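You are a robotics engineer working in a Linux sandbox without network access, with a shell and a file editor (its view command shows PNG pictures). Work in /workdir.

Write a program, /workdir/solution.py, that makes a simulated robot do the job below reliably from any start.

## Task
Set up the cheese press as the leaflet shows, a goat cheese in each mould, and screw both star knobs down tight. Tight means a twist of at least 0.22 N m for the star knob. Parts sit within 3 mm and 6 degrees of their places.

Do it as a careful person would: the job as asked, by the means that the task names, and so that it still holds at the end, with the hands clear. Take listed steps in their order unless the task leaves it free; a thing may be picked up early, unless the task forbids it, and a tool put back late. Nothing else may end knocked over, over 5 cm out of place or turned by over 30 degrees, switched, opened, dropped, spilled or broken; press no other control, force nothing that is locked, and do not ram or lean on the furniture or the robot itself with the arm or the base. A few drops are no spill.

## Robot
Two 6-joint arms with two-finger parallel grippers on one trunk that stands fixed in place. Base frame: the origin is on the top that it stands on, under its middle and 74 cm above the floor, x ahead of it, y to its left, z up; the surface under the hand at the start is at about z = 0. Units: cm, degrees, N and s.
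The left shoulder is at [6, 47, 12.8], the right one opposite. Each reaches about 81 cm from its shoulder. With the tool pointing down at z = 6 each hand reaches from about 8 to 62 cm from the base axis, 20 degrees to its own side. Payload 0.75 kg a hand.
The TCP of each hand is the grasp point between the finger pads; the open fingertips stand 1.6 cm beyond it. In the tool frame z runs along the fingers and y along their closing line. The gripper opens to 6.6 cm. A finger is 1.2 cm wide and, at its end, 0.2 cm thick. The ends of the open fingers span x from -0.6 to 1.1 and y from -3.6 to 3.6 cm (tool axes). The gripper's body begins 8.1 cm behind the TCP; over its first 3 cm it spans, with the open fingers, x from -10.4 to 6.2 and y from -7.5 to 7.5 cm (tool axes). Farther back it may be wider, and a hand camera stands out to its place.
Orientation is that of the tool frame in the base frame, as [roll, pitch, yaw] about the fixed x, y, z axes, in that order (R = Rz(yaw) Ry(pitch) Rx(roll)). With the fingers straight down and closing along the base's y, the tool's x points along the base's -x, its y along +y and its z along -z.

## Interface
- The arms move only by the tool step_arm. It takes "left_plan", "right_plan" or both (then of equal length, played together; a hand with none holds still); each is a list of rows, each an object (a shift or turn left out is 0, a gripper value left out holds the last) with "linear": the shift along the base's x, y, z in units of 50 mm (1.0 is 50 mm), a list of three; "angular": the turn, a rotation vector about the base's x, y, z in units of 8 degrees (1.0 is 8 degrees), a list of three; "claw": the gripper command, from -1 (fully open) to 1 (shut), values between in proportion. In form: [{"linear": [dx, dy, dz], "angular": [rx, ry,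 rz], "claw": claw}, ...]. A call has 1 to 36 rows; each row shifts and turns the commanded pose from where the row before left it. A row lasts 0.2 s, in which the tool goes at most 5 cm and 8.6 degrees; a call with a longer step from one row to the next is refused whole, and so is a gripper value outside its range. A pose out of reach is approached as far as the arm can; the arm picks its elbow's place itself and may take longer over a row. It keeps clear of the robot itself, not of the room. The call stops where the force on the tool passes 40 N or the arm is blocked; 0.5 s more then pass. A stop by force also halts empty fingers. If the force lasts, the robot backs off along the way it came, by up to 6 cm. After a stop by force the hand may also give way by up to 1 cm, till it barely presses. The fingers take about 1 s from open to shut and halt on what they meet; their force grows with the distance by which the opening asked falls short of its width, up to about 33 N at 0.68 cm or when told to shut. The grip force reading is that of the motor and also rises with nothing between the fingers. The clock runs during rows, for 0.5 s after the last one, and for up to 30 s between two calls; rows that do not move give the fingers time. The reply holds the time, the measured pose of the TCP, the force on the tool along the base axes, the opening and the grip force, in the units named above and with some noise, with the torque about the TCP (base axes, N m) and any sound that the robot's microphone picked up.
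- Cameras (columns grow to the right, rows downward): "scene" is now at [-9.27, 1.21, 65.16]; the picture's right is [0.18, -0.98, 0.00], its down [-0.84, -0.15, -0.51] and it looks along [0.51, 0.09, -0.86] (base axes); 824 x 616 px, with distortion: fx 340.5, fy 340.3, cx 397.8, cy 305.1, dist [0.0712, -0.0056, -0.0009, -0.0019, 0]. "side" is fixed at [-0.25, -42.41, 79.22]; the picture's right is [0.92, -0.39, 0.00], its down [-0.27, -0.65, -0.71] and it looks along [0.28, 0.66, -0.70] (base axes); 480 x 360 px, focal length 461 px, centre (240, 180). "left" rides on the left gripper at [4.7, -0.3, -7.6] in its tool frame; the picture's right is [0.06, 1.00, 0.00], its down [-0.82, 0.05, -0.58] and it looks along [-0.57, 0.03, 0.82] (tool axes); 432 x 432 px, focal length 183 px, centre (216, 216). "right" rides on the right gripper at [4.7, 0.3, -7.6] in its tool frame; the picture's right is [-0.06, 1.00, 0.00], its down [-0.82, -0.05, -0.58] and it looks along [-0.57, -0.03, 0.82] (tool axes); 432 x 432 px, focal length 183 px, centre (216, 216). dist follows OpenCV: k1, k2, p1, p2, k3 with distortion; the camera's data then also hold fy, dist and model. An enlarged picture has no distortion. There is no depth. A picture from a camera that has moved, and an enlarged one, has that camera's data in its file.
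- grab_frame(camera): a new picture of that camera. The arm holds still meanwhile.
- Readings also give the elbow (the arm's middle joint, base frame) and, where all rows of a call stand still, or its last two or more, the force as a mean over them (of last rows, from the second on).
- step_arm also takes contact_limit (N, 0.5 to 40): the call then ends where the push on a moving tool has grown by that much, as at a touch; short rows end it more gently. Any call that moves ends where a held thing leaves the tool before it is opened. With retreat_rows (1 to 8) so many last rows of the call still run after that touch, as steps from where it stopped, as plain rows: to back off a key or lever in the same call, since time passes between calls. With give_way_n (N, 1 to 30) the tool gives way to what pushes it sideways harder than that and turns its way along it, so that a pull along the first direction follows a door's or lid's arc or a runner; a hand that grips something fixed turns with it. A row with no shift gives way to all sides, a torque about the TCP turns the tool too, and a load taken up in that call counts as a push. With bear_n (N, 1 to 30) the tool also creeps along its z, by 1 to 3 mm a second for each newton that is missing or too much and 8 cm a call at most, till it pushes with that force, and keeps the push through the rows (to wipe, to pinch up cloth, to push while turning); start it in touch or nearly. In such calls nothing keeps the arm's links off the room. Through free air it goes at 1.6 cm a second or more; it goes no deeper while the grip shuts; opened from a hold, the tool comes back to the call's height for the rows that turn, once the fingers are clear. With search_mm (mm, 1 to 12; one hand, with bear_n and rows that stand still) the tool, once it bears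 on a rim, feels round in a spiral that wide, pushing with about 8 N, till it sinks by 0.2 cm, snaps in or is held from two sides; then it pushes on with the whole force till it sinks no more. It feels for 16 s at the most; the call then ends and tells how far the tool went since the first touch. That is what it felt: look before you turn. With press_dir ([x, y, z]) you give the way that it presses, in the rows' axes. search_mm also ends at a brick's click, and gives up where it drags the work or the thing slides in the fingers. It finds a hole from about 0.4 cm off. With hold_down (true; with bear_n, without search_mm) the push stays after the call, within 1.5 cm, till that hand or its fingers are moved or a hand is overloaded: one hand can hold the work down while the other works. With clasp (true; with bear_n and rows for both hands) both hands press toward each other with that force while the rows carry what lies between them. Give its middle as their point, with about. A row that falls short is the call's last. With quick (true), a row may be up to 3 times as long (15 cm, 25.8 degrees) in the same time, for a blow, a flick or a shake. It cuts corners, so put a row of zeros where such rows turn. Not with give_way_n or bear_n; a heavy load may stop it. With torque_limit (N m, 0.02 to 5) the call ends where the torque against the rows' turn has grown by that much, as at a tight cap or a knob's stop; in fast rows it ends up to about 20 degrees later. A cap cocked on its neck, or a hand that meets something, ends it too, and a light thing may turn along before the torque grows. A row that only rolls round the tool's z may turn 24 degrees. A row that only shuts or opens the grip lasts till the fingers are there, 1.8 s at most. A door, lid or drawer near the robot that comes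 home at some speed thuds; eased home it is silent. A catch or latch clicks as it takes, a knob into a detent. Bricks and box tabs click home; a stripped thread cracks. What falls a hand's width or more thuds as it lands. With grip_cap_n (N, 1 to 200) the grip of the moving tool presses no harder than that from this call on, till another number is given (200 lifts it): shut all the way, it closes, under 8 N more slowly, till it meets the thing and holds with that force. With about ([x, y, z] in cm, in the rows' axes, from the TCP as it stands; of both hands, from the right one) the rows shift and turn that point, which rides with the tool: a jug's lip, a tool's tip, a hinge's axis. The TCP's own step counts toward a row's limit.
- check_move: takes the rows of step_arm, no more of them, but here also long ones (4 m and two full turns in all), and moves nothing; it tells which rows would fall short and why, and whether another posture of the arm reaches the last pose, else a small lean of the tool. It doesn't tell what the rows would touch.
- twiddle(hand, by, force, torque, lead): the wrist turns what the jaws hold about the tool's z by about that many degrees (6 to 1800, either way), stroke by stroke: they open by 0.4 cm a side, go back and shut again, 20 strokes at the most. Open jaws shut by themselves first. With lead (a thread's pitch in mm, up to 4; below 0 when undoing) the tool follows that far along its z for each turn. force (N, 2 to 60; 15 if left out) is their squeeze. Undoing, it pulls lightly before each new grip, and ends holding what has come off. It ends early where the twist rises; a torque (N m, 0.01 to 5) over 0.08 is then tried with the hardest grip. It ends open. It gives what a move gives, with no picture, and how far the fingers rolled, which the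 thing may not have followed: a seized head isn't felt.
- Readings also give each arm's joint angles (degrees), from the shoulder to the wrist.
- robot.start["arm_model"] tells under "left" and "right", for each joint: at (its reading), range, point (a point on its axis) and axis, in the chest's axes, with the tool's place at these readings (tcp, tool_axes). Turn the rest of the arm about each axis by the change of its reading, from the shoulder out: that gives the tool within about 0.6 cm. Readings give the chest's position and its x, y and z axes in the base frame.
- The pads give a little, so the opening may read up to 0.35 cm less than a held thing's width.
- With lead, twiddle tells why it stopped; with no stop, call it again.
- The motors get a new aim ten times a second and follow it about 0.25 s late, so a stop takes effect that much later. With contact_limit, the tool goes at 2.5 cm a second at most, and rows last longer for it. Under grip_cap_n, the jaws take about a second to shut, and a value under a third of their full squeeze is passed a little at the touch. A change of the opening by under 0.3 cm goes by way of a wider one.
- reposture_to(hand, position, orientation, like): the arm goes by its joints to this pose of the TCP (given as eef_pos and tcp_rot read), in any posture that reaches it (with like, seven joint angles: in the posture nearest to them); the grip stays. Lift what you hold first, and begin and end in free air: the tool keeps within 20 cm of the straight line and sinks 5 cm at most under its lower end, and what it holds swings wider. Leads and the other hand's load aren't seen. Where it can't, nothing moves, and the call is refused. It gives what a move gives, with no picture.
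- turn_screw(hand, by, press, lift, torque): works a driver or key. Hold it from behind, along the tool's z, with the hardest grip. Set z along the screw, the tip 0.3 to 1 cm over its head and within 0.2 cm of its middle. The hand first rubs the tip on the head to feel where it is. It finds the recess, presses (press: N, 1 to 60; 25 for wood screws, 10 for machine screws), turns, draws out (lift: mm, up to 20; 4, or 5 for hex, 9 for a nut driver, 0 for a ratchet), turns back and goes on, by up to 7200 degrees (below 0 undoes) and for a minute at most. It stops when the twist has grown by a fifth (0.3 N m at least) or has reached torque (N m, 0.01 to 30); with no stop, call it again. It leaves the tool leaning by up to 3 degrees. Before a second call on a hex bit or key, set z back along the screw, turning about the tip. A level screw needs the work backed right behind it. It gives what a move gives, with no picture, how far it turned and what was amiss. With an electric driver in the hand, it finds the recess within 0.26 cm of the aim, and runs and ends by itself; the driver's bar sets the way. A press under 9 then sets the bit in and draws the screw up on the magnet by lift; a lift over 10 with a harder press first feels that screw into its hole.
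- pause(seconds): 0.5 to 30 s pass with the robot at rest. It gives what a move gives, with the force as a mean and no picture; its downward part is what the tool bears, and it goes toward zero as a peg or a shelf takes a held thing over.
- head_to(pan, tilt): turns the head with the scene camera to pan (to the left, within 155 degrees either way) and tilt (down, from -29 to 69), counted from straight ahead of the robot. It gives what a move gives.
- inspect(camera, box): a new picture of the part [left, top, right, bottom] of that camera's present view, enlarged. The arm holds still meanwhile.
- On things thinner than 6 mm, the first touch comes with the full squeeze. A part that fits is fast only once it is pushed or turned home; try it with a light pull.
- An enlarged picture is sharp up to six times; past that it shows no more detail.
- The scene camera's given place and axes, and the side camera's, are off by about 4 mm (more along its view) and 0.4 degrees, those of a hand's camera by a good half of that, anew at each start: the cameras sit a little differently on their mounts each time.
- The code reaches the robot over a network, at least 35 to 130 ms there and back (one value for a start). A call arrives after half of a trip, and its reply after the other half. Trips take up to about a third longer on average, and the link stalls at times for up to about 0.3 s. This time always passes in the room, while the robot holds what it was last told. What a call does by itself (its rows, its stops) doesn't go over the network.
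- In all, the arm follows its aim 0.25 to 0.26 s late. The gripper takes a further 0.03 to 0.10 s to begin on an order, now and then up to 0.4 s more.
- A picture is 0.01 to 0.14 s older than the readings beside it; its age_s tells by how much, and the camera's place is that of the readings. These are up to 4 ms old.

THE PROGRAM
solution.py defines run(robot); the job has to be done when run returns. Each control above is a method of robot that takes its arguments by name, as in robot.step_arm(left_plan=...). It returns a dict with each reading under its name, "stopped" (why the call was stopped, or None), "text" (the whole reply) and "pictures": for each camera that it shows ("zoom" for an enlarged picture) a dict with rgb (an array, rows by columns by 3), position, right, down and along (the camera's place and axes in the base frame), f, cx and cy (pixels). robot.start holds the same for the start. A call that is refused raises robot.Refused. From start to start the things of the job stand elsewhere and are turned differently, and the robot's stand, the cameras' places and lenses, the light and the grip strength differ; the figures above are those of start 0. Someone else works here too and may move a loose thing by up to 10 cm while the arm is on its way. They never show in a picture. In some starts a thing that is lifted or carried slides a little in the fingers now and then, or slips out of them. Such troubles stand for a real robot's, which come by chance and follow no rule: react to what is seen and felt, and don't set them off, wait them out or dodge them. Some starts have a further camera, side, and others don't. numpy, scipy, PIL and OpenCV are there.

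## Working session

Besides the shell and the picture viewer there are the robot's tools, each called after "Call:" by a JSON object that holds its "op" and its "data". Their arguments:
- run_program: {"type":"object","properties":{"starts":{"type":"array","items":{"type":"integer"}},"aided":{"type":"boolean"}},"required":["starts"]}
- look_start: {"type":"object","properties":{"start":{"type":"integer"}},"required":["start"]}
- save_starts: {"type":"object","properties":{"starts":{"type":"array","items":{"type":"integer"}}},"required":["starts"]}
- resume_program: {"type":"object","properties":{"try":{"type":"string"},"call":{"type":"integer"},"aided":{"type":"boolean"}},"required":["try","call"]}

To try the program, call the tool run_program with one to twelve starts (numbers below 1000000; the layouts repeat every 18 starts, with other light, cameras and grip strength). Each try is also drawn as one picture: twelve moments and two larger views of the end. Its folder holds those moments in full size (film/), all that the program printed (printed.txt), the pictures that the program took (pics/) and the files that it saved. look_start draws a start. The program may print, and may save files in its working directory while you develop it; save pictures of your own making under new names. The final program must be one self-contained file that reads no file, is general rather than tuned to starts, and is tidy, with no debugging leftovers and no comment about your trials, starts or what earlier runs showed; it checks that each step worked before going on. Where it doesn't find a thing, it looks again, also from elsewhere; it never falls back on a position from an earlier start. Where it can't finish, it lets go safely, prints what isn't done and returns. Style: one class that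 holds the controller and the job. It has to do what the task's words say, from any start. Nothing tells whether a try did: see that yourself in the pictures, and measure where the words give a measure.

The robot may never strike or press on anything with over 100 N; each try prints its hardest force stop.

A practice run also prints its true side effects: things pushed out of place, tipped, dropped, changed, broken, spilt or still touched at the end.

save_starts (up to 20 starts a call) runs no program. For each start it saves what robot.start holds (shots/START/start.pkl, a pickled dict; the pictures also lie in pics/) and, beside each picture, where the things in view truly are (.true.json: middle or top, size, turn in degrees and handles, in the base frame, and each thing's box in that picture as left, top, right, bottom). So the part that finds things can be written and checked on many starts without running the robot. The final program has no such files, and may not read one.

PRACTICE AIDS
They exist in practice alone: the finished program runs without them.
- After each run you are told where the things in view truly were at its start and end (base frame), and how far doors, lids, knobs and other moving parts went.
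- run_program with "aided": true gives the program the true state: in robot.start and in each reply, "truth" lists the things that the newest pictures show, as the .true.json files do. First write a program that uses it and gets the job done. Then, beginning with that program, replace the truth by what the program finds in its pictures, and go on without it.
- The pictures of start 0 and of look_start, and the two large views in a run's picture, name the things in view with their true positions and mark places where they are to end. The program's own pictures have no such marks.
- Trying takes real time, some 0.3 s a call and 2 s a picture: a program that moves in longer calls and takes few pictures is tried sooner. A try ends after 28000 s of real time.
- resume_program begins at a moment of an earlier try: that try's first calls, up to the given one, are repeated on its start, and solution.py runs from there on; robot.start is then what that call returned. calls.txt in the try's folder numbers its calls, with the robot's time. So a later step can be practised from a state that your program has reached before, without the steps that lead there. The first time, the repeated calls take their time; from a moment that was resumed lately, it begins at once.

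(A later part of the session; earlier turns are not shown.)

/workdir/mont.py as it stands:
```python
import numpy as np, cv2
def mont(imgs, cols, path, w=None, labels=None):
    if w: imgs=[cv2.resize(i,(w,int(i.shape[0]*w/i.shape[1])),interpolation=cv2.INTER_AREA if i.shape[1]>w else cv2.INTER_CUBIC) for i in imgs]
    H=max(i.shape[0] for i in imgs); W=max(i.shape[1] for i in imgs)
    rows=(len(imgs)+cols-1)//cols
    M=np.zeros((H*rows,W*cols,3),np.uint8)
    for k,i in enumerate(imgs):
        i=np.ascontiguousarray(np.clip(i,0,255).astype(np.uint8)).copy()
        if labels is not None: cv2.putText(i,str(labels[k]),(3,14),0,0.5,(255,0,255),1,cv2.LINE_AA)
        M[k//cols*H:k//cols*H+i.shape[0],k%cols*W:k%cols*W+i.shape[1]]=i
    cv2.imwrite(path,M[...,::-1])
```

```bash
cd /workdir && cat src/z_dev.py build.py sub.py pr.sh; cat t32.py; cat rp.py | head -60; cat ovs.py
```

```text
# ---- development only
import pickle, glob, os, traceback, time
LOG = open('log.txt', 'w')
_print = print


def print(*a, **k):
    _print(*a, file=LOG, flush=True)


np.set_printoptions(precision=2, suppress=True, linewidth=200)


class Counter:
    def __init__(self, robot):
        self._r, self.n, self.last, self.start, self.Refused = robot, 0, robot.start, robot.start, robot.Refused
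        self.truth = {}

    def __getattr__(self, name):
        f = getattr(self._r, name)

        def call(**kw):
            self.n += 1
            r = f(**kw)
            if 'clock' in r:
                self.last = r
            if name in ('twiddle',) or r.get('stopped') or 'ound' in r.get('text', ''):
                print('     <%d %s: %s>' % (self.n, name, ' | '.join(l for l in r['text'].split('\n') if not l.startswith(('left_', 'right_', 'chest', 'head', 'clock', 'left j', 'right j')))))
            if r.get('truth'):
                self.truth = r['truth']
            return r
        return call


def _log(self, *a):
    print('%4d %4.0f' % (self.robot.n, self.robot.last['clock']), *a, flush=True)


def _draw(self, views, parts):
    os.makedirs('ov', exist_ok=True)
    ims = []
    for view in views:
        im = np.clip((view.rgb / 255) ** 0.8 * 255, 0, 255).astype(np.uint8)
        im[view.free == 0] = im[view.free == 0] * 0.75
        for p in parts:
            l = outline(view, p, parts)
            if len(l.P):
                off, cl = nearest_edges(view, p.kind, l, 2)
                for (u, v), o, c in zip(l.uv, off, cl):
                    cv2.circle(im, (int(u * 16), int(v * 16)), 10, (0, 255, 0) if c > 0 and abs(o) < .9 else (255, 0, 255), -1, cv2.LINE_AA, 4)
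        ims.append(im)
    k = 0
    while os.path.exists('ov/%04d_%d.jpg' % (self.robot.n, k)):
        k += 1
    cv2.imwrite('ov/%04d_%d.jpg' % (self.robot.n, k), np.hstack(ims)[..., ::-1], [1, 90])
    pickle.dump(dict(views=[dict(T=v.T, f=v.f, centre=v.centre) for v in views], parts=[(p.kind, p.T, p.state) for p in parts], clock=self.robot.last['clock'], truth=self.robot.truth,
                     arms=[dict(vars(a)) for a in self.arms]), open('ov/%04d_%d.pkl' % (self.robot.n, k), 'wb'))


def _key(r):
    return '%.1f_%.2f_%.2f' % (r['clock'], r['left_eef_pos'][0], r['right_eef_pos'][0])


def _checkpoint(self, tag):
    self.note(self.robot.pause(seconds=0.5))
    os.makedirs('ck', exist_ok=True)
    pickle.dump((self.robot.n, self.robot.last['clock'], self.robot.last['left_eef_pos'] + self.robot.last['right_eef_pos'], {k: v for k, v in vars(self).items() if k not in ('robot', 'head')}, self.head and (self.head.T, self.head.f, self.head.centre, self.head.free.shape)), open('ck/%04d.pkl' % self.robot.n, 'wb'))
    self.log('======== checkpoint', tag)
    if tag == STOP_AT:
        raise SystemExit


def _record(self, arm, *a):
    with open('plays.pkl', 'ab') as f:
        pickle.dump((self.robot.n, arm.name, *a, arm.q, play_of(arm, arm.q), arm.held and arm.held.kind, self.robot.last[arm.name + '_contact_force']), f)


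def _trouble(self, way):
    pass


CheesePress.record, CheesePress.trouble = _record, _trouble
CheesePress.log, CheesePress.draw, CheesePress.checkpoint = _log, _draw, _checkpoint


def run(robot):
    robot = Counter(robot)
    job = CheesePress(robot)
    try:
        if robot.start['clock'] > 0:
            here = np.array(robot.start['left_eef_pos'] + robot.start['right_eef_pos'])
            cks = [pickle.load(open(f, 'rb')) for f in sorted(glob.glob('/workdir/runs/*/ck/*.pkl'))]
            n, _, _, state, head = min((c for c in cks if len(c) == 5), key=lambda c: abs(c[1] - robot.start['clock']) * .1 + np.abs(here - c[2]).sum())
            vars(job).update(state)
            job.head = Record(T=head[0], f=head[1], centre=head[2], free=np.ones(head[3], np.uint8))
            robot.n = n
            job.note(robot.start)
        job.work()
    except SystemExit:
        pass
    except Exception:
        print(traceback.format_exc())
    print('END', robot.n, robot.last['clock'])
import sys
src=''.join(open('/workdir/src/'+f).read() for f in ('a_vision.py','a2_find.py','b_arm.py','c_job.py'))
if sys.argv[1:2]==['final']:
    src=''.join(l for l in src.splitlines(True) if '# DBG' not in l)
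else:
    src+=open('/workdir/src/z_dev.py').read()+'\nSTOP_AT = %r\n'%(sys.argv[1] if sys.argv[1:] else None)
open('/workdir/solution.py','w').write(src); compile(src,'solution.py','exec')
def sub(f,a,b,n=1):
    f='/workdir/src/'+f
    s=open(f).read(); assert s.count(a)>=1,(f,a); assert n is None or s.count(a)==n,(s.count(a),a); open(f,'w').write(s.replace(a,b))
def cut(f,a,b,new):
    f='/workdir/src/'+f
    s=open(f).read(); i=s.index(a); j=s.index(b,i) if b else len(s); open(f,'w').write(s[:i]+new+s[j:])
#!/bin/bash
grep -v '^$' runs/$1/log.txt | sed 's/np.float64//g; s/array//g' | cut -c1-${2:-230}
from dbg import *
from rp import *
from mont import mont
import sys,time
WANTED = dict(base=1, plate=1, bar=1, board=1, mould=3, cheese=3, follower=3, spring=2, knob=2, collar=4)
def load(run,n,k=0):
    o=ov(run,n,k); P=pics(run); vs=[]
    for j,d in enumerate(o['views']):
        v=new_view(pic(P[n-len(o['views'])+1+j])); v.T=d['T']; vs.append(v)
    return vs,[new_part(k,T,st) for k,T,st in o['parts']],o
def surveys(run): return [int(l.split()[0]) for l in open(f'runs/{run}/log.txt') if ' survey ' in l]
def hide_sheet(vs,sh):
    for v in vs: cover(v,[put(sh.T,[(x,y,0) for x in (0,30) for y in (-21,21)])])
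if __name__=='__main__':
    ims=[]
    for s in (0,1,2,3,4,5,6,7,9,10,11,12):
        run=f'015_start{s}'; n=surveys(run)[0]; P=pics(run)
        vs=[new_view(pic(P[n-1+j])) for j in range(2)]
        t=time.time(); sh=find_leaflet(vs); t1=time.time()-t
        ims.append(overlay(vs[0],[sh])[:250]); hide_sheet(vs,sh)
        ps=find_parts(vs,WANTED,[],0.45)
        old=[new_part(k,T) for k,T,_ in ov(run,n)['parts']]
        print(s,sh.T[:3,3],round(tilt_of(sh.T),1),round(yaw_of(sh.T),1),round(sh.score,2),'%.1f %.1f'%(t1,time.time()-t),len(ps),len(old),[(p.kind,p.T[:2,3]) for p in ps if min(norm(p.T[:3,3]-o.T[:3,3])+9*(o.kind!=p.kind) for o in old)>1],'min %.2f'%min(p.score for p in ps))
    mont(ims,3,'pics/a.png',w=550)
import glob,json,cv2,numpy as np,pickle,re,os
def pics(run):
    calls=[int(l.split()[0]) for l in open(f'runs/{run}/calls.txt') if l.split()[-1] in('inspect','grab_frame')]
    fs=sorted((f for f in glob.glob(f'runs/{run}/pics/*.png') if '/000_' not in f and not re.search(r'_(left|right|side)\.png',f)),key=lambda f:int(os.path.basename(f).split('_')[0]))
    if len(fs)!=len(calls): print(run,len(fs),len(calls))
    return dict(zip(calls[len(calls)-len(fs):],fs))
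def pic(f):
    d=json.load(open(f[:-3]+'json')); d['rgb']=np.ascontiguousarray(cv2.imread(f)[...,::-1]); return d
def ov(run,n,k=0): return pickle.load(open(f'runs/{run}/ov/{n:04d}_{k}.pkl','rb'))
import sys,cv2
from mont import mont
ims=[];lab=[]
for a in sys.argv[3:]:
    s,n,*k=a.split(':'); im=cv2.imread(f'runs/{sys.argv[1]}_start{s}/ov/{int(n):04d}_{k[0] if k else 0}.jpg')[...,::-1]
    w=432 if im.shape[0]==432 else 824
    for j in range(0,im.shape[1],w):
        if len(k)<2 or int(k[1])==j//w: ims.append(im[:,j:j+w]); lab.append(a)
c=int(sys.argv[2]); mont(ims,c,'pics/a.png',labels=lab,w=1728//c)
```

```bash
cd /workdir && ./pr.sh 018_start29 200 | grep -v 'steer\|lower' | head -80; ls runs/018_start29/ck | head -30
```

```text
   6   10 leaflet [52.11 13.89] 0.95
   8   10    press [-0.04 -0.01  0.    0.    0.   -0.25] [ 0.19 -0.08 -0.07  0.1   0.2  -0.03] 0.97 0.76
  10   10    press [-0.    0.01  0.    0.    0.    0.02] [ 0.02 -0.02  0.    0.02  0.02 -0.01] 0.98 0.74
  10   10 survey {} bas(19.5,4.4):0.74 pla(34.4,-3.9):0.96 bar(47.0,4.7):0.98 boa(28.2,36.0):0.89 mou(29.0,25.3):0.91 mou(36.9,25.1):0.81 mou(13.0,25.2):0.86 che(36.3,35.8):0.99 che(28.3,36.0):0.98 ch
  11   18 ======== checkpoint plate
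  11   18 plan plate loose right cost 0.5 [34.44 -3.89] yaw 89 [ 0.17  0.   -0.98] 
  14   24 mount right [-0.02  0.04  0.04  0.    0.    0.  ] 1.0
  15   24    look right [-0.11 -0.38 -0.06 -0.21  2.63  5.78] [0.83] col:0.97 kno:0.93 mou:0.61 boa:1.00 bar:0.98 pla:0.89 bas:0.81
  18   28    look right [ 0.12  0.16 -0.03 -0.1  -0.23  0.2 ] [0.59] [0.2  0.33 0.   0.   0.   2.  ] *pla:0.14 col:1.00 col:1.00 col:1.00 kno:0.40 kno:0.57 spr:0.77 spr:0.79 che:0.93 che:0.94 mou:0.53
  18   28 MISHAP the plate is not where it was
Trouble: the plate is not where it was.
  23   38    press [ 0.   -0.    0.    0.    0.    0.04] [ 0.01 -0.    0.    0.01  0.02 -0.  ] 0.98 0.82
  23   38    gone plate [34.44 -3.89  0.  ] 0.08
  23   38 survey {} bas(19.5,4.4):0.82 bar(47.0,4.7):0.99 boa(28.2,36.0):0.90 mou(29.0,25.3):0.89 mou(36.9,25.1):0.81 mou(13.0,25.2):0.87 che(36.3,35.8):0.99 che(28.3,36.0):0.97 che(20.3,36.3):0.99 fo
  24   41 ======== checkpoint plate
  24   41 plan plate loose left cost 2.3 [29.63  2.49] yaw -89 [ 0.  0. -1.] 
  27   47 mount left [-0.05 -0.13 -0.03  0.    0.    0.  ] 0.72
  28   47    look left [ 0.81  0.39 -0.18  2.66 -3.44 -1.43] [0.87] kno:0.80 fol:0.90 fol:0.90 che:0.97 che:1.00 che:0.98 mou:1.00 mou:0.61 mou:0.96 boa:1.00 bar:1.00 bas:0.88
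  31   53    look left [-0.31 -0.03  0.08  0.08  0.11 -0.09] [0.9] [ 0.08  0.05  0.    0.    0.   -0.14] *pla:0.98 col:0.98 col:0.97 col:0.82 bas:0.77
  34   55    look left [ 0.01  0.06 -0.05  0.1   0.   -0.04] [0.88] [0.06 0.03 0.   0.   0.   0.07] *pla:0.94 col:1.00 col:0.86 bas:0.88
  39   61   gripped plate 6.16 22.7
  42   62     in hand [ 0.04  0.03  0.05 -0.1   0.19  0.11] 0.95 280
     <43 step_arm: stopped in row 11 (left hand): the held thing left the tool; the commanded pose is now the measured one>
  43   65 MISHAP the plate has slipped out of the fingers
Trouble: the plate has slipped out of the fingers.
  49   78    press [-0.03  0.02  0.    0.    0.   -0.02] [-0.02  0.01 -0.    0.01  0.01  0.01] 0.81 0.67
  49   78    stray plate 0.99 [21.58  3.34  4.29] [0.02 0.01 1.  ]
  49   78 survey {} bas(19.5,4.4):0.67 bar(46.9,4.7):0.99 boa(28.2,36.0):0.91 mou(29.0,25.3):0.91 mou(36.9,25.1):0.81 mou(12.9,25.3):0.87 che(36.3,35.8):0.98 che(28.3,36.0):1.00 che(20.3,36.3):0.99 fo
  50   94 ======== checkpoint plate
  53  102    look left [-0.07  0.    0.01 -0.09  0.04  0.08] [0.68] col:0.87 col:0.84 kno:0.66 bas:0.37
  53  102    stray plate 0.98 [21.53  3.37  4.34] [0.01 0.   1.  ]
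  57  111    look left [-0.    0.01  0.   -0.04 -0.01 -0.04] [0.81] [ 0.   -0.02  0.01 -0.04 -0.51  0.02] *pla:0.96 col:0.94 col:0.87 kno:0.68 bas:0.97
  58  113 ======== checkpoint plate
  58  113 MISHAP no plate can be brought to its place
Trouble: no plate can be brought to its place.
  63  127    press [-0.    0.    0.    0.    0.    0.01] [ 0.01 -0.   -0.    0.    0.01 -0.  ] 0.98 0.81
  63  127 survey {} bas(19.5,4.4):0.81 bar(46.9,4.7):0.99 boa(28.1,36.0):0.81 mou(29.0,25.3):0.91 mou(36.9,25.1):0.79 mou(12.9,25.3):0.85 che(36.2,35.8):0.96 che(28.3,36.1):0.98 che(20.3,36.3):0.94 fo
  64  130 ======== checkpoint plate
  67  138    look left [ 0.01  0.01 -0.01 -0.02 -0.04 -0.01] [0.67] col:0.87 col:0.84 kno:0.70 bas:0.33
  67  138    stray plate 0.99 [21.52  3.37  4.33] [0. 0. 1.]
  71  147    look left [-0.03  0.02 -0.03 -0.    0.03  0.01] [0.82] [-0.01  0.    0.01  0.03 -0.22 -0.01] *pla:0.97 col:0.95 col:0.87 kno:0.63 bas:0.97
  72  149 ======== checkpoint plate
  72  149 MISHAP no plate can be brought to its place
Trouble: no plate can be brought to its place.
  77  163    press [-0.01  0.    0.    0.    0.   -0.02] [ 0.01 -0.   -0.    0.    0.01  0.  ] 0.98 0.8
  77  163 survey {} bas(19.5,4.4):0.80 bar(46.9,4.7):0.99 boa(28.2,36.0):0.83 mou(29.0,25.3):0.92 mou(36.9,25.1):0.80 mou(12.9,25.3):0.86 che(36.2,35.8):0.97 che(28.3,36.1):0.99 che(20.3,36.3):0.95 fo
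  78  166 ======== checkpoint plate
  81  173    look left [-0.02  0.01  0.    0.02  0.01 -0.04] [0.72] col:0.98 col:0.85 kno:0.78 bas:0.37
  81  173    stray plate 0.98 [21.52  3.39  4.34] [0. 0. 1.]
  85  183    look left [ 0.    0.   -0.01 -0.02 -0.03  0.05] [0.81] [-0.01 -0.01 -0.01  0.01 -0.17 -0.  ] *pla:0.96 col:0.97 col:0.84 kno:0.61 bas:0.91
  86  185 ======== checkpoint plate
  86  185 MISHAP no plate can be brought to its place
Trouble: no plate can be brought to its place.
  91  199    press [-0.   -0.    0.    0.    0.    0.02] [ 0.   -0.   -0.    0.01  0.   -0.  ] 0.98 0.82
  91  199 survey {} bas(19.5,4.4):0.82 bar(46.9,4.7):0.98 boa(28.2,36.0):0.84 mou(29.0,25.3):0.92 mou(36.9,25.1):0.81 mou(12.9,25.3):0.84 che(36.2,35.8):0.97 che(28.3,36.1):1.00 che(20.3,36.3):0.96 fo
  92  202 ======== checkpoint plate
  95  209    look left [-0.03 -0.01  0.01 -0.03  0.01 -0.  ] [0.67] col:0.98 col:0.82 kno:0.62 bas:0.35
  95  209    stray plate 0.98 [21.5   3.38  4.33] [0. 0. 1.]
  99  219    look left [-0.01  0.01 -0.    0.    0.01  0.04] [0.81] [ 0.01  0.    0.   -0.05 -0.27 -0.03] *pla:0.95 col:0.95 col:0.84 kno:0.62 bas:0.92
 100  221 ======== checkpoint plate
 100  221 MISHAP no plate can be brought to its place
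Trouble: no plate can be brought to its place.
 105  235    press [-0.    0.    0.    0.    0.    0.01] [ 0. -0. -0.  0.  0. -0.] 0.98 0.81
 105  235 survey {} bas(19.5,4.4):0.81 bar(46.9,4.7):0.98 boa(28.1,36.0):0.91 mou(28.9,25.3):0.92 mou(36.9,25.1):0.80 mou(12.9,25.3):0.83 che(36.2,35.8):0.99 che(28.3,36.1):1.00 che(20.3,36.3):0.94 fo
 106  237 ======== checkpoint plate
 109  245    look left [ 0.   -0.02 -0.01 -0.03  0.01  0.  ] [0.67] col:0.83 col:0.85 kno:0.63 bas:0.37
 109  245    stray plate 0.99 [21.5   3.36  4.32] [0. 0. 1.]
 113  255    look left [-0.    0.    0.   -0.06 -0.02  0.  ] [0.83] [ 0.    0.01  0.   -0.11 -0.19 -0.06] *pla:0.97 col:0.97 col:0.86 kno:0.73 bas:0.97
 114  257 ======== checkpoint plate
 114  257 MISHAP no plate can be brought to its place
Trouble: no plate can be brought to its place.
 119  271    press [-0.    0.    0.    0.    0.   -0.01] [ 0. -0. -0.  0.  0.  0.] 0.98 0.81
 119  271 survey {} bas(19.5,4.4):0.81 bar(46.9,4.7):0.99 boa(28.1,36.0):0.87 mou(28.9,25.3):0.92 mou(36.9,25.1):0.80 mou(12.9,25.3):0.85 che(36.2,35.8):0.98 che(28.2,36.1):1.00 che(20.3,36.3):0.96 fo
 120  274 ======== checkpoint plate
 123  281    look left [-0.02  0.02  0.01  0.06  0.01  0.02] [0.7] col:0.90 col:0.90 kno:0.65 bas:0.35
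 123  281    stray plate 0.99 [21.5   3.37  4.32] [0. 0. 1.]
 127  291    look left [ 0.01 -0.01  0.02 -0.02 -0.01 -0.01] [0.74] [-0.01 -0.01  0.02  0.04 -0.06  0.03] *pla:0.95 col:0.76 col:0.82 kno:0.57 bas:0.95
 128  293 ======== checkpoint plate
 128  293 MISHAP no plate can be brought to its place
Trouble: no plate can be brought to its place.
0011.pkl
0024.pkl
0050.pkl
0058.pkl
0064.pkl
0072.pkl
0078.pkl
0086.pkl
0092.pkl
0100.pkl
0106.pkl
0114.pkl
0120.pkl
0128.pkl
0134.pkl
```

```bash
cd /workdir && ./pr.sh 018_start25 200 | grep -v 'steer\|lower' | head -90
```

```text
   6   11 leaflet [51.11 13.64] 1.0
   8   11    press [-0.03 -0.01  0.    0.    0.   -0.11] [ 0.07 -0.07 -0.1   0.09  0.07 -0.02] 0.98 0.88
  10   11    press [-0.01  0.01  0.    0.    0.   -0.07] [ 0.02 -0.03 -0.01  0.05  0.01 -0.01] 0.98 0.87
  10   11 survey {} bas(18.5,5.1):0.87 pla(33.5,2.1):0.99 bar(47.3,5.1):0.98 boa(32.4,36.5):0.90 mou(15.0,27.3):0.92 mou(40.1,26.8):0.83 mou(29.4,26.8):0.85 che(32.5,36.5):0.99 che(40.5,37.0):1.00 che
  11   19 ======== checkpoint plate
  11   19 plan plate loose left cost 0.5 [33.54  2.14] yaw -95 [ 0.17  0.   -0.98] 
  14   25 mount left [ 0.21  0.3  -0.23  0.    0.    0.  ] 0.91
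  15   25    look left [ 0.1  -0.03 -0.12 -0.61 -1.27  2.71] [0.82] kno:0.90 kno:0.91 fol:0.92 che:0.97 che:0.99 che:0.96 mou:0.68 mou:0.72 mou:0.99 boa:1.00 bar:1.00 pla:0.71 bas:0.89
  18   31    look left [-0.13  0.31 -0.37  0.18  0.02  0.17] [0.84] [-0.06  0.    0.    0.    0.    0.06] *pla:0.99 col:0.84 col:0.54 bar:1.00
  21   32    look left [-0.   -0.01 -0.08  0.08 -0.19  0.05] [0.88] [ 0.01 -0.    0.    0.    0.    0.05] *pla:0.83 col:0.89 col:0.70
  27   38   gripped plate 6.16 22.6
  30   40     in hand [ 0.02  0.01  0.1  -0.25 -0.12  0.05] 0.94 315
  32   43     in hand [ 0.34 -0.01  0.69  0.25 11.71  0.15] 0.98 179
  32   43    look left [ 0.06 -0.05 -0.12  0.09 -0.04 -0.16] [0.96] bas:0.96
  34   44     in hand [ 0.4   0.    0.01  0.06 20.    0.03] 0.9 187
  34   44    look left [ 0.02  0.   -0.02 -0.11  0.04  0.07] [0.73] bas:0.80
  34   44 MISHAP the plate has turned in the fingers
Trouble: the plate has turned in the fingers.
  39   55    press [-0.    0.    0.    0.    0.   -0.01] [ 0.01 -0.02 -0.    0.02  0.01 -0.  ] 0.98 0.85
  39   55 survey {} bas(18.5,5.1):0.85 pla(28.9,48.9):0.83 bar(47.3,5.1):0.98 boa(32.4,36.5):0.90 mou(15.0,27.3):0.92 mou(40.1,26.8):0.84 mou(29.4,26.8):0.83 che(32.5,36.5):0.98 che(40.5,37.0):1.00 ch
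  40   58 ======== checkpoint plate
  40   58 plan plate held left cost 9.2 [31.5 -0.5]
  42   63     in hand [ 0.21  0.   -0.05 -0.02 10.25 -0.03] 0.82 195
  42   63    look left [ 0.13 -0.1  -0.06 -0.18 -0.35  0.04] [0.71] col:1.00 col:0.84 bar:1.00 bas:0.61
  45   66     in hand [ 0.   -0.    0.01 -0.02  0.03  0.11] 0.81 195
  45   66    look left [ 0.05 -0.03  0.01 -0.14  0.03  0.15] [0.71] col:0.71 bar:0.83 bas:0.70
  45   66 MISHAP the plate has turned in the fingers
Trouble: the plate has turned in the fingers.
  50   76    press [-0.  0.  0.  0.  0. -0.] [ 0.01 -0.01 -0.    0.01  0.01 -0.  ] 0.98 0.85
  50   76 survey {} bas(18.5,5.1):0.85 pla(28.8,49.0):0.83 bar(47.2,5.1):0.98 boa(32.4,36.5):0.92 mou(15.0,27.3):0.92 mou(40.1,26.9):0.83 mou(29.4,26.8):0.84 che(32.5,36.5):0.98 che(40.5,37.0):0.99 ch
  51   78 ======== checkpoint plate
  54   86    look left [-0.08  0.04  0.09  0.43  0.08 -0.31] [0.9] kno:0.75 bas:0.97
  54   86    stray plate 0.15 [18.52  5.09  4.26] [0. 0. 1.]
  60   95    stray plate 0.95 [28.51 43.98  1.99] [ 0.02 -0.09  1.  ]
  64  122    look left [ 0.29  0.16  0.05 -0.04 -0.12  0.14] [0.72] [ 0.02  0.05 -0.03  0.71 -0.02 -0.36] *pla:0.96 fol:0.07 fol:0.09 che:0.98 che:0.93 che:0.95 mou:0.67 boa:0.69
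  64  122   examine plate False free 0.96 dz 0.47 tilt 6.3 seated 0.65 [ 0.04 -0.13]
  65  124 ======== checkpoint plate
  65  124 MISHAP no plate can be brought to its place
Trouble: no plate can be brought to its place.
  70  134    press [-0.    0.    0.    0.    0.   -0.01] [ 0.   -0.01 -0.    0.01  0.01 -0.  ] 0.98 0.85
  70  134 survey {} bas(18.5,5.1):0.85 bar(47.2,5.1):0.98 boa(32.4,36.5):0.84 mou(15.0,27.3):0.93 mou(40.1,26.9):0.83 mou(29.4,26.8):0.83 che(32.5,36.5):0.98 che(40.5,37.0):0.99 che(24.5,36.1):0.96 fo
  71  137 ======== checkpoint plate
  74  141    look left [-0.04 -0.   -0.02  0.01 -0.04  0.09] [0.75] fol:0.86 fol:0.48 che:0.98 che:0.94 che:0.99 mou:0.82 boa:0.54
  74  141    stray plate 0.96 [28.53 43.99  1.93] [ 0.02 -0.11  0.99]
  78  152    look left [-0.    0.    0.02 -0.03 -0.07  0.03] [0.89] [-0.02  0.02  0.03  0.13 -0.08  0.02] *pla:0.96 fol:0.87 fol:0.76 che:0.97 che:0.95 che:0.95 mou:0.94 boa:0.70
  78  152   examine plate False free 0.96 dz 0.46 tilt 6.3 seated 0.57 [ 0.08 -0.12]
  79  154 ======== checkpoint plate
  79  154 MISHAP no plate can be brought to its place
Trouble: no plate can be brought to its place.
  84  164    press [-0.01  0.    0.    0.    0.   -0.01] [ 0.   -0.01 -0.    0.01  0.   -0.  ] 0.98 0.85
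  84  164 survey {} bas(18.4,5.1):0.85 bar(47.2,5.1):0.98 boa(32.4,36.5):0.82 mou(15.0,27.3):0.91 mou(40.1,26.9):0.81 mou(29.4,26.8):0.84 che(32.5,36.5):0.98 che(40.5,37.0):0.99 che(24.5,36.1):0.96 fo
  85  166 ======== checkpoint plate
  88  171    look left [-0.01  0.02 -0.   -0.   -0.01 -0.  ] [0.78] fol:0.84 fol:0.53 che:0.97 che:0.97 che:0.99 mou:0.86 boa:0.55
  88  171    stray plate 0.96 [28.5  43.98  1.96] [ 0.02 -0.12  0.99]
  92  181    look left [ 0.   -0.01  0.    0.02 -0.02  0.03] [0.89] [-0.01  0.    0.   -0.58 -0.27  0.05] *pla:0.96 fol:0.90 fol:0.74 che:0.98 che:0.97 che:0.95 mou:0.69 boa:0.68
  92  181   examine plate False free 0.96 dz 0.47 tilt 6.3 seated 0.56 [ 0.08 -0.13]
  93  183 ======== checkpoint plate
  93  183 MISHAP no plate can be brought to its place
Trouble: no plate can be brought to its place.
  98  194    press [-0.  0.  0.  0.  0.  0.] [ 0.   -0.   -0.    0.01  0.   -0.  ] 0.98 0.84
  98  194 survey {} bas(18.4,5.1):0.84 bar(47.2,5.1):0.97 boa(32.4,36.5):0.84 mou(15.0,27.3):0.93 mou(40.1,26.9):0.83 mou(29.4,26.8):0.84 che(32.5,36.5):0.98 che(40.5,37.0):0.98 che(24.5,36.1):0.96 fo
  99  196 ======== checkpoint plate
 102  201    look left [-0.    0.01  0.01  0.01 -0.02  0.04] [0.74] fol:0.88 fol:0.50 che:0.95 che:0.94 che:0.97 mou:0.94 boa:0.51
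 102  201    stray plate 0.96 [28.49 43.98  1.96] [ 0.02 -0.12  0.99]
 106  211    look left [-0.01  0.    0.    0.02 -0.04 -0.01] [0.89] [-0.    0.    0.01 -0.27 -0.18  0.07] *pla:0.96 fol:0.88 fol:0.80 che:0.98 che:0.93 che:0.95 mou:0.80 boa:0.71
 106  211   examine plate False free 0.96 dz 0.48 tilt 6.4 seated 0.59 [ 0.08 -0.13]
 107  214 ======== checkpoint plate
 107  214 MISHAP no plate can be brought to its place
Trouble: no plate can be brought to its place.
 112  224    press [-0.  0.  0.  0.  0. -0.] [ 0.   -0.   -0.    0.01  0.    0.  ] 0.98 0.86
 112  224 survey {} bas(18.4,5.1):0.86 bar(47.2,5.1):0.98 boa(32.4,36.5):0.84 mou(15.0,27.3):0.92 mou(40.1,26.9):0.83 mou(29.4,26.8):0.85 che(32.5,36.5):0.98 che(40.5,37.0):0.98 che(24.5,36.1):0.96 fo
 113  226 ======== checkpoint plate
 116  231    look left [0.   0.01 0.01 0.01 0.05 0.03] [0.74] fol:0.92 fol:0.49 che:0.98 che:0.93 che:0.99 mou:0.88 boa:0.49
 116  231    stray plate 0.96 [28.49 43.99  1.96] [ 0.02 -0.11  0.99]
 120  242    look left [-0.   -0.02  0.01  0.   -0.05  0.01] [0.89] [-0.02  0.02  0.01  0.11 -0.19  0.08] *pla:0.96 fol:0.89 fol:0.84 che:0.99 che:0.95 che:0.95 mou:0.92 boa:0.66
 120  242   examine plate False free 0.96 dz 0.48 tilt 6.4 seated 0.57 [ 0.08 -0.14]
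 121  244 ======== checkpoint plate
 121  244 MISHAP no plate can be brought to its place
Trouble: no plate can be brought to its place.
 126  254    press [-0.   -0.    0.    0.    0.    0.01] [ 0.   -0.   -0.    0.01  0.   -0.  ] 0.98 0.85
 126  254 survey {} bas(18.4,5.1):0.85 bar(47.2,5.1):0.97 boa(32.4,36.5):0.83 mou(15.0,27.3):0.93 mou(40.1,26.9):0.84 mou(29.4,26.8):0.84 che(32.5,36.5):0.98 che(40.5,37.0):0.99 che(24.5,36.1):0.96 fo
 127  257 ======== checkpoint plate
 130  261    look left [ 0.    0.01 -0.03  0.01  0.03  0.01] [0.72] fol:0.75 fol:0.51 che:0.98 che:0.90 che:0.99 mou:0.85 boa:0.55
 130  261    stray plate 0.96 [28.49 43.99  1.95] [ 0.02 -0.11  0.99]
 134  272    look left [ 0.    0.01 -0.    0.01 -0.04  0.01] [0.87] [-0.01 -0.    0.01 -0.23 -0.17 -0.01] *pla:0.96 fol:0.90 fol:0.74 che:0.98 che:0.91 che:0.94 mou:0.82 boa:0.74
 134  272   examine plate False free 0.96 dz 0.47 tilt 6.4 seated 0.59 [ 0.07 -0.13]
 135  274 ======== checkpoint plate
 135  274 MISHAP no plate can be brought to its place
Trouble: no plate can be brought to its place.
 140  285    press [-0.  0.  0.  0.  0. -0.] [ 0. -0. -0.  0.  0.  0.] 0.98 0.85
```

```bash
cd /workdir && python3 ovs.py 018 4 25:30:0:0 25:32:0:0 25:34:0:0 25:42:0:0 25:45:0:0 25:39:1:0 25:50:1:0 25:54:0:0 29:42:0:0 29:53:0:0 29:57:1:0 25:64:1:0; cat runs/018_start25/calls.txt | sed -n 25,56p
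```

```text
25 35.9 s step_arm
26 36.7 s step_arm
27 38.3 s step_arm
28 39.5 s step_arm
29 39.5 s inspect
30 39.6 s inspect
31 42.8 s step_arm
32 42.9 s inspect
33 44.0 s step_arm
34 44.0 s inspect
35 46.9 s pause
36 48.7 s step_arm
37 55.2 s step_arm
38 55.3 s inspect
39 55.4 s inspect
40 57.5 s pause
41 63.4 s step_arm
42 63.5 s inspect
43 64.8 s step_arm
44 65.5 s step_arm
45 65.6 s inspect
46 68.5 s pause
47 70.3 s step_arm
48 75.6 s step_arm
49 75.7 s inspect
50 75.7 s inspect
51 78.0 s pause
52 79.8 s step_arm
53 86.3 s step_arm
54 86.4 s inspect
55 95.0 s step_arm
56 95.0 s inspect[ WARN:0@0.042] global loadsave.cpp:275 findDecoder imread_('runs/018_start29/ov/0057_1.jpg'): can't open/read file: check file path/integrity
Traceback (most recent call last):
  File "/workdir/ovs.py", line 5, in <module>
    s,n,*k=a.split(':'); im=cv2.imread(f'runs/{sys.argv[1]}_start{s}/ov/{int(n):04d}_{k[0] if k else 0}.jpg')[...,::-1]
                            ~~~~~~~~~~~~~~~~~~~~~~~~~~~~~~~~~~~~~~~~~~~~~~~~~~~~~~~~~~~~~~~~~~~~~~~~~~~~~~~~~^^^^^^^^^^
TypeError: 'NoneType' object is not subscriptable
```

View /workdir/pics/a.png

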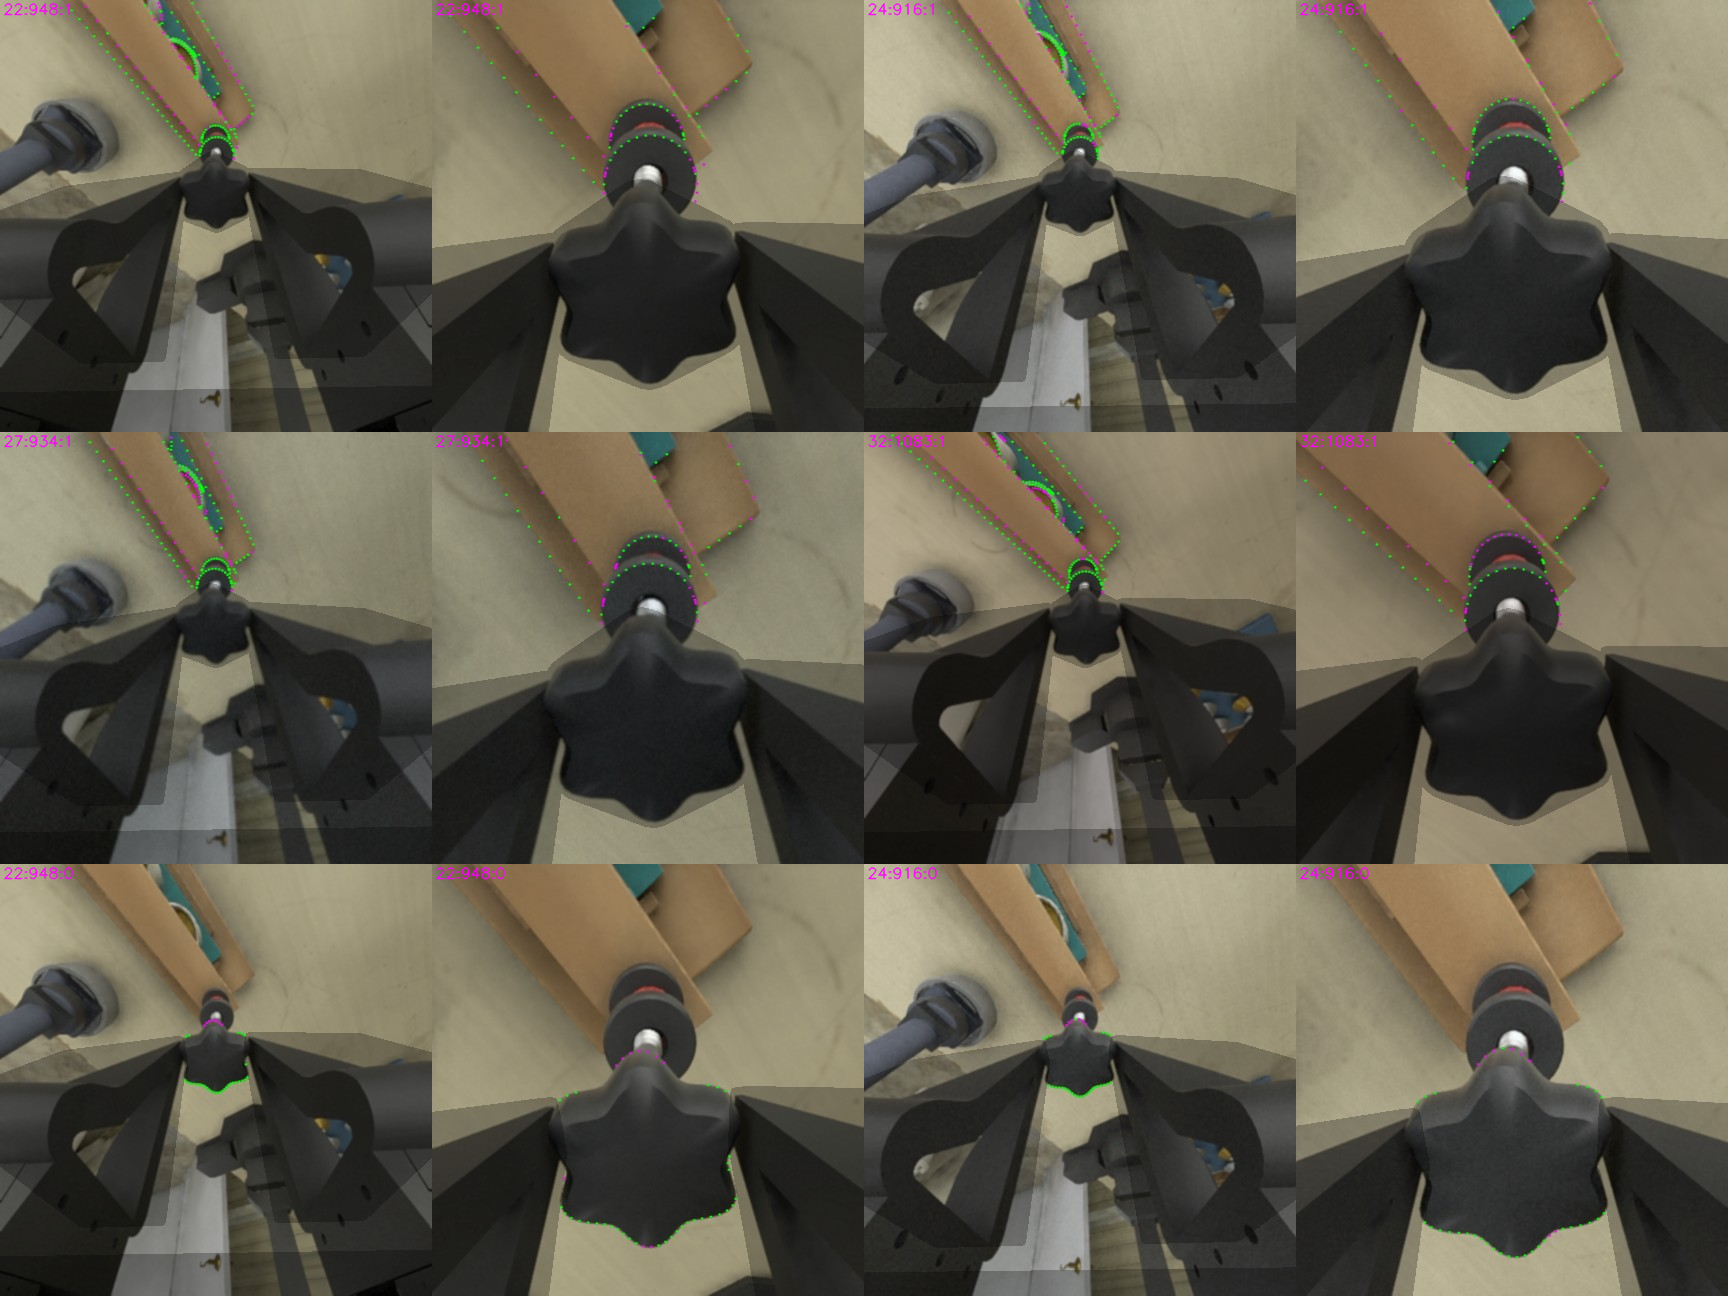

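```bash
cd /workdir && python3 ovs.py 018 4 25:30:0:0 25:32:0:0 25:34:0:0 25:42:0:0 25:45:0:0 25:39:1:0 25:50:1:0 25:54:0:0 29:42:0:0 29:53:0:0 29:57:0:0 25:64:0:0
```

```text
(no output)
```

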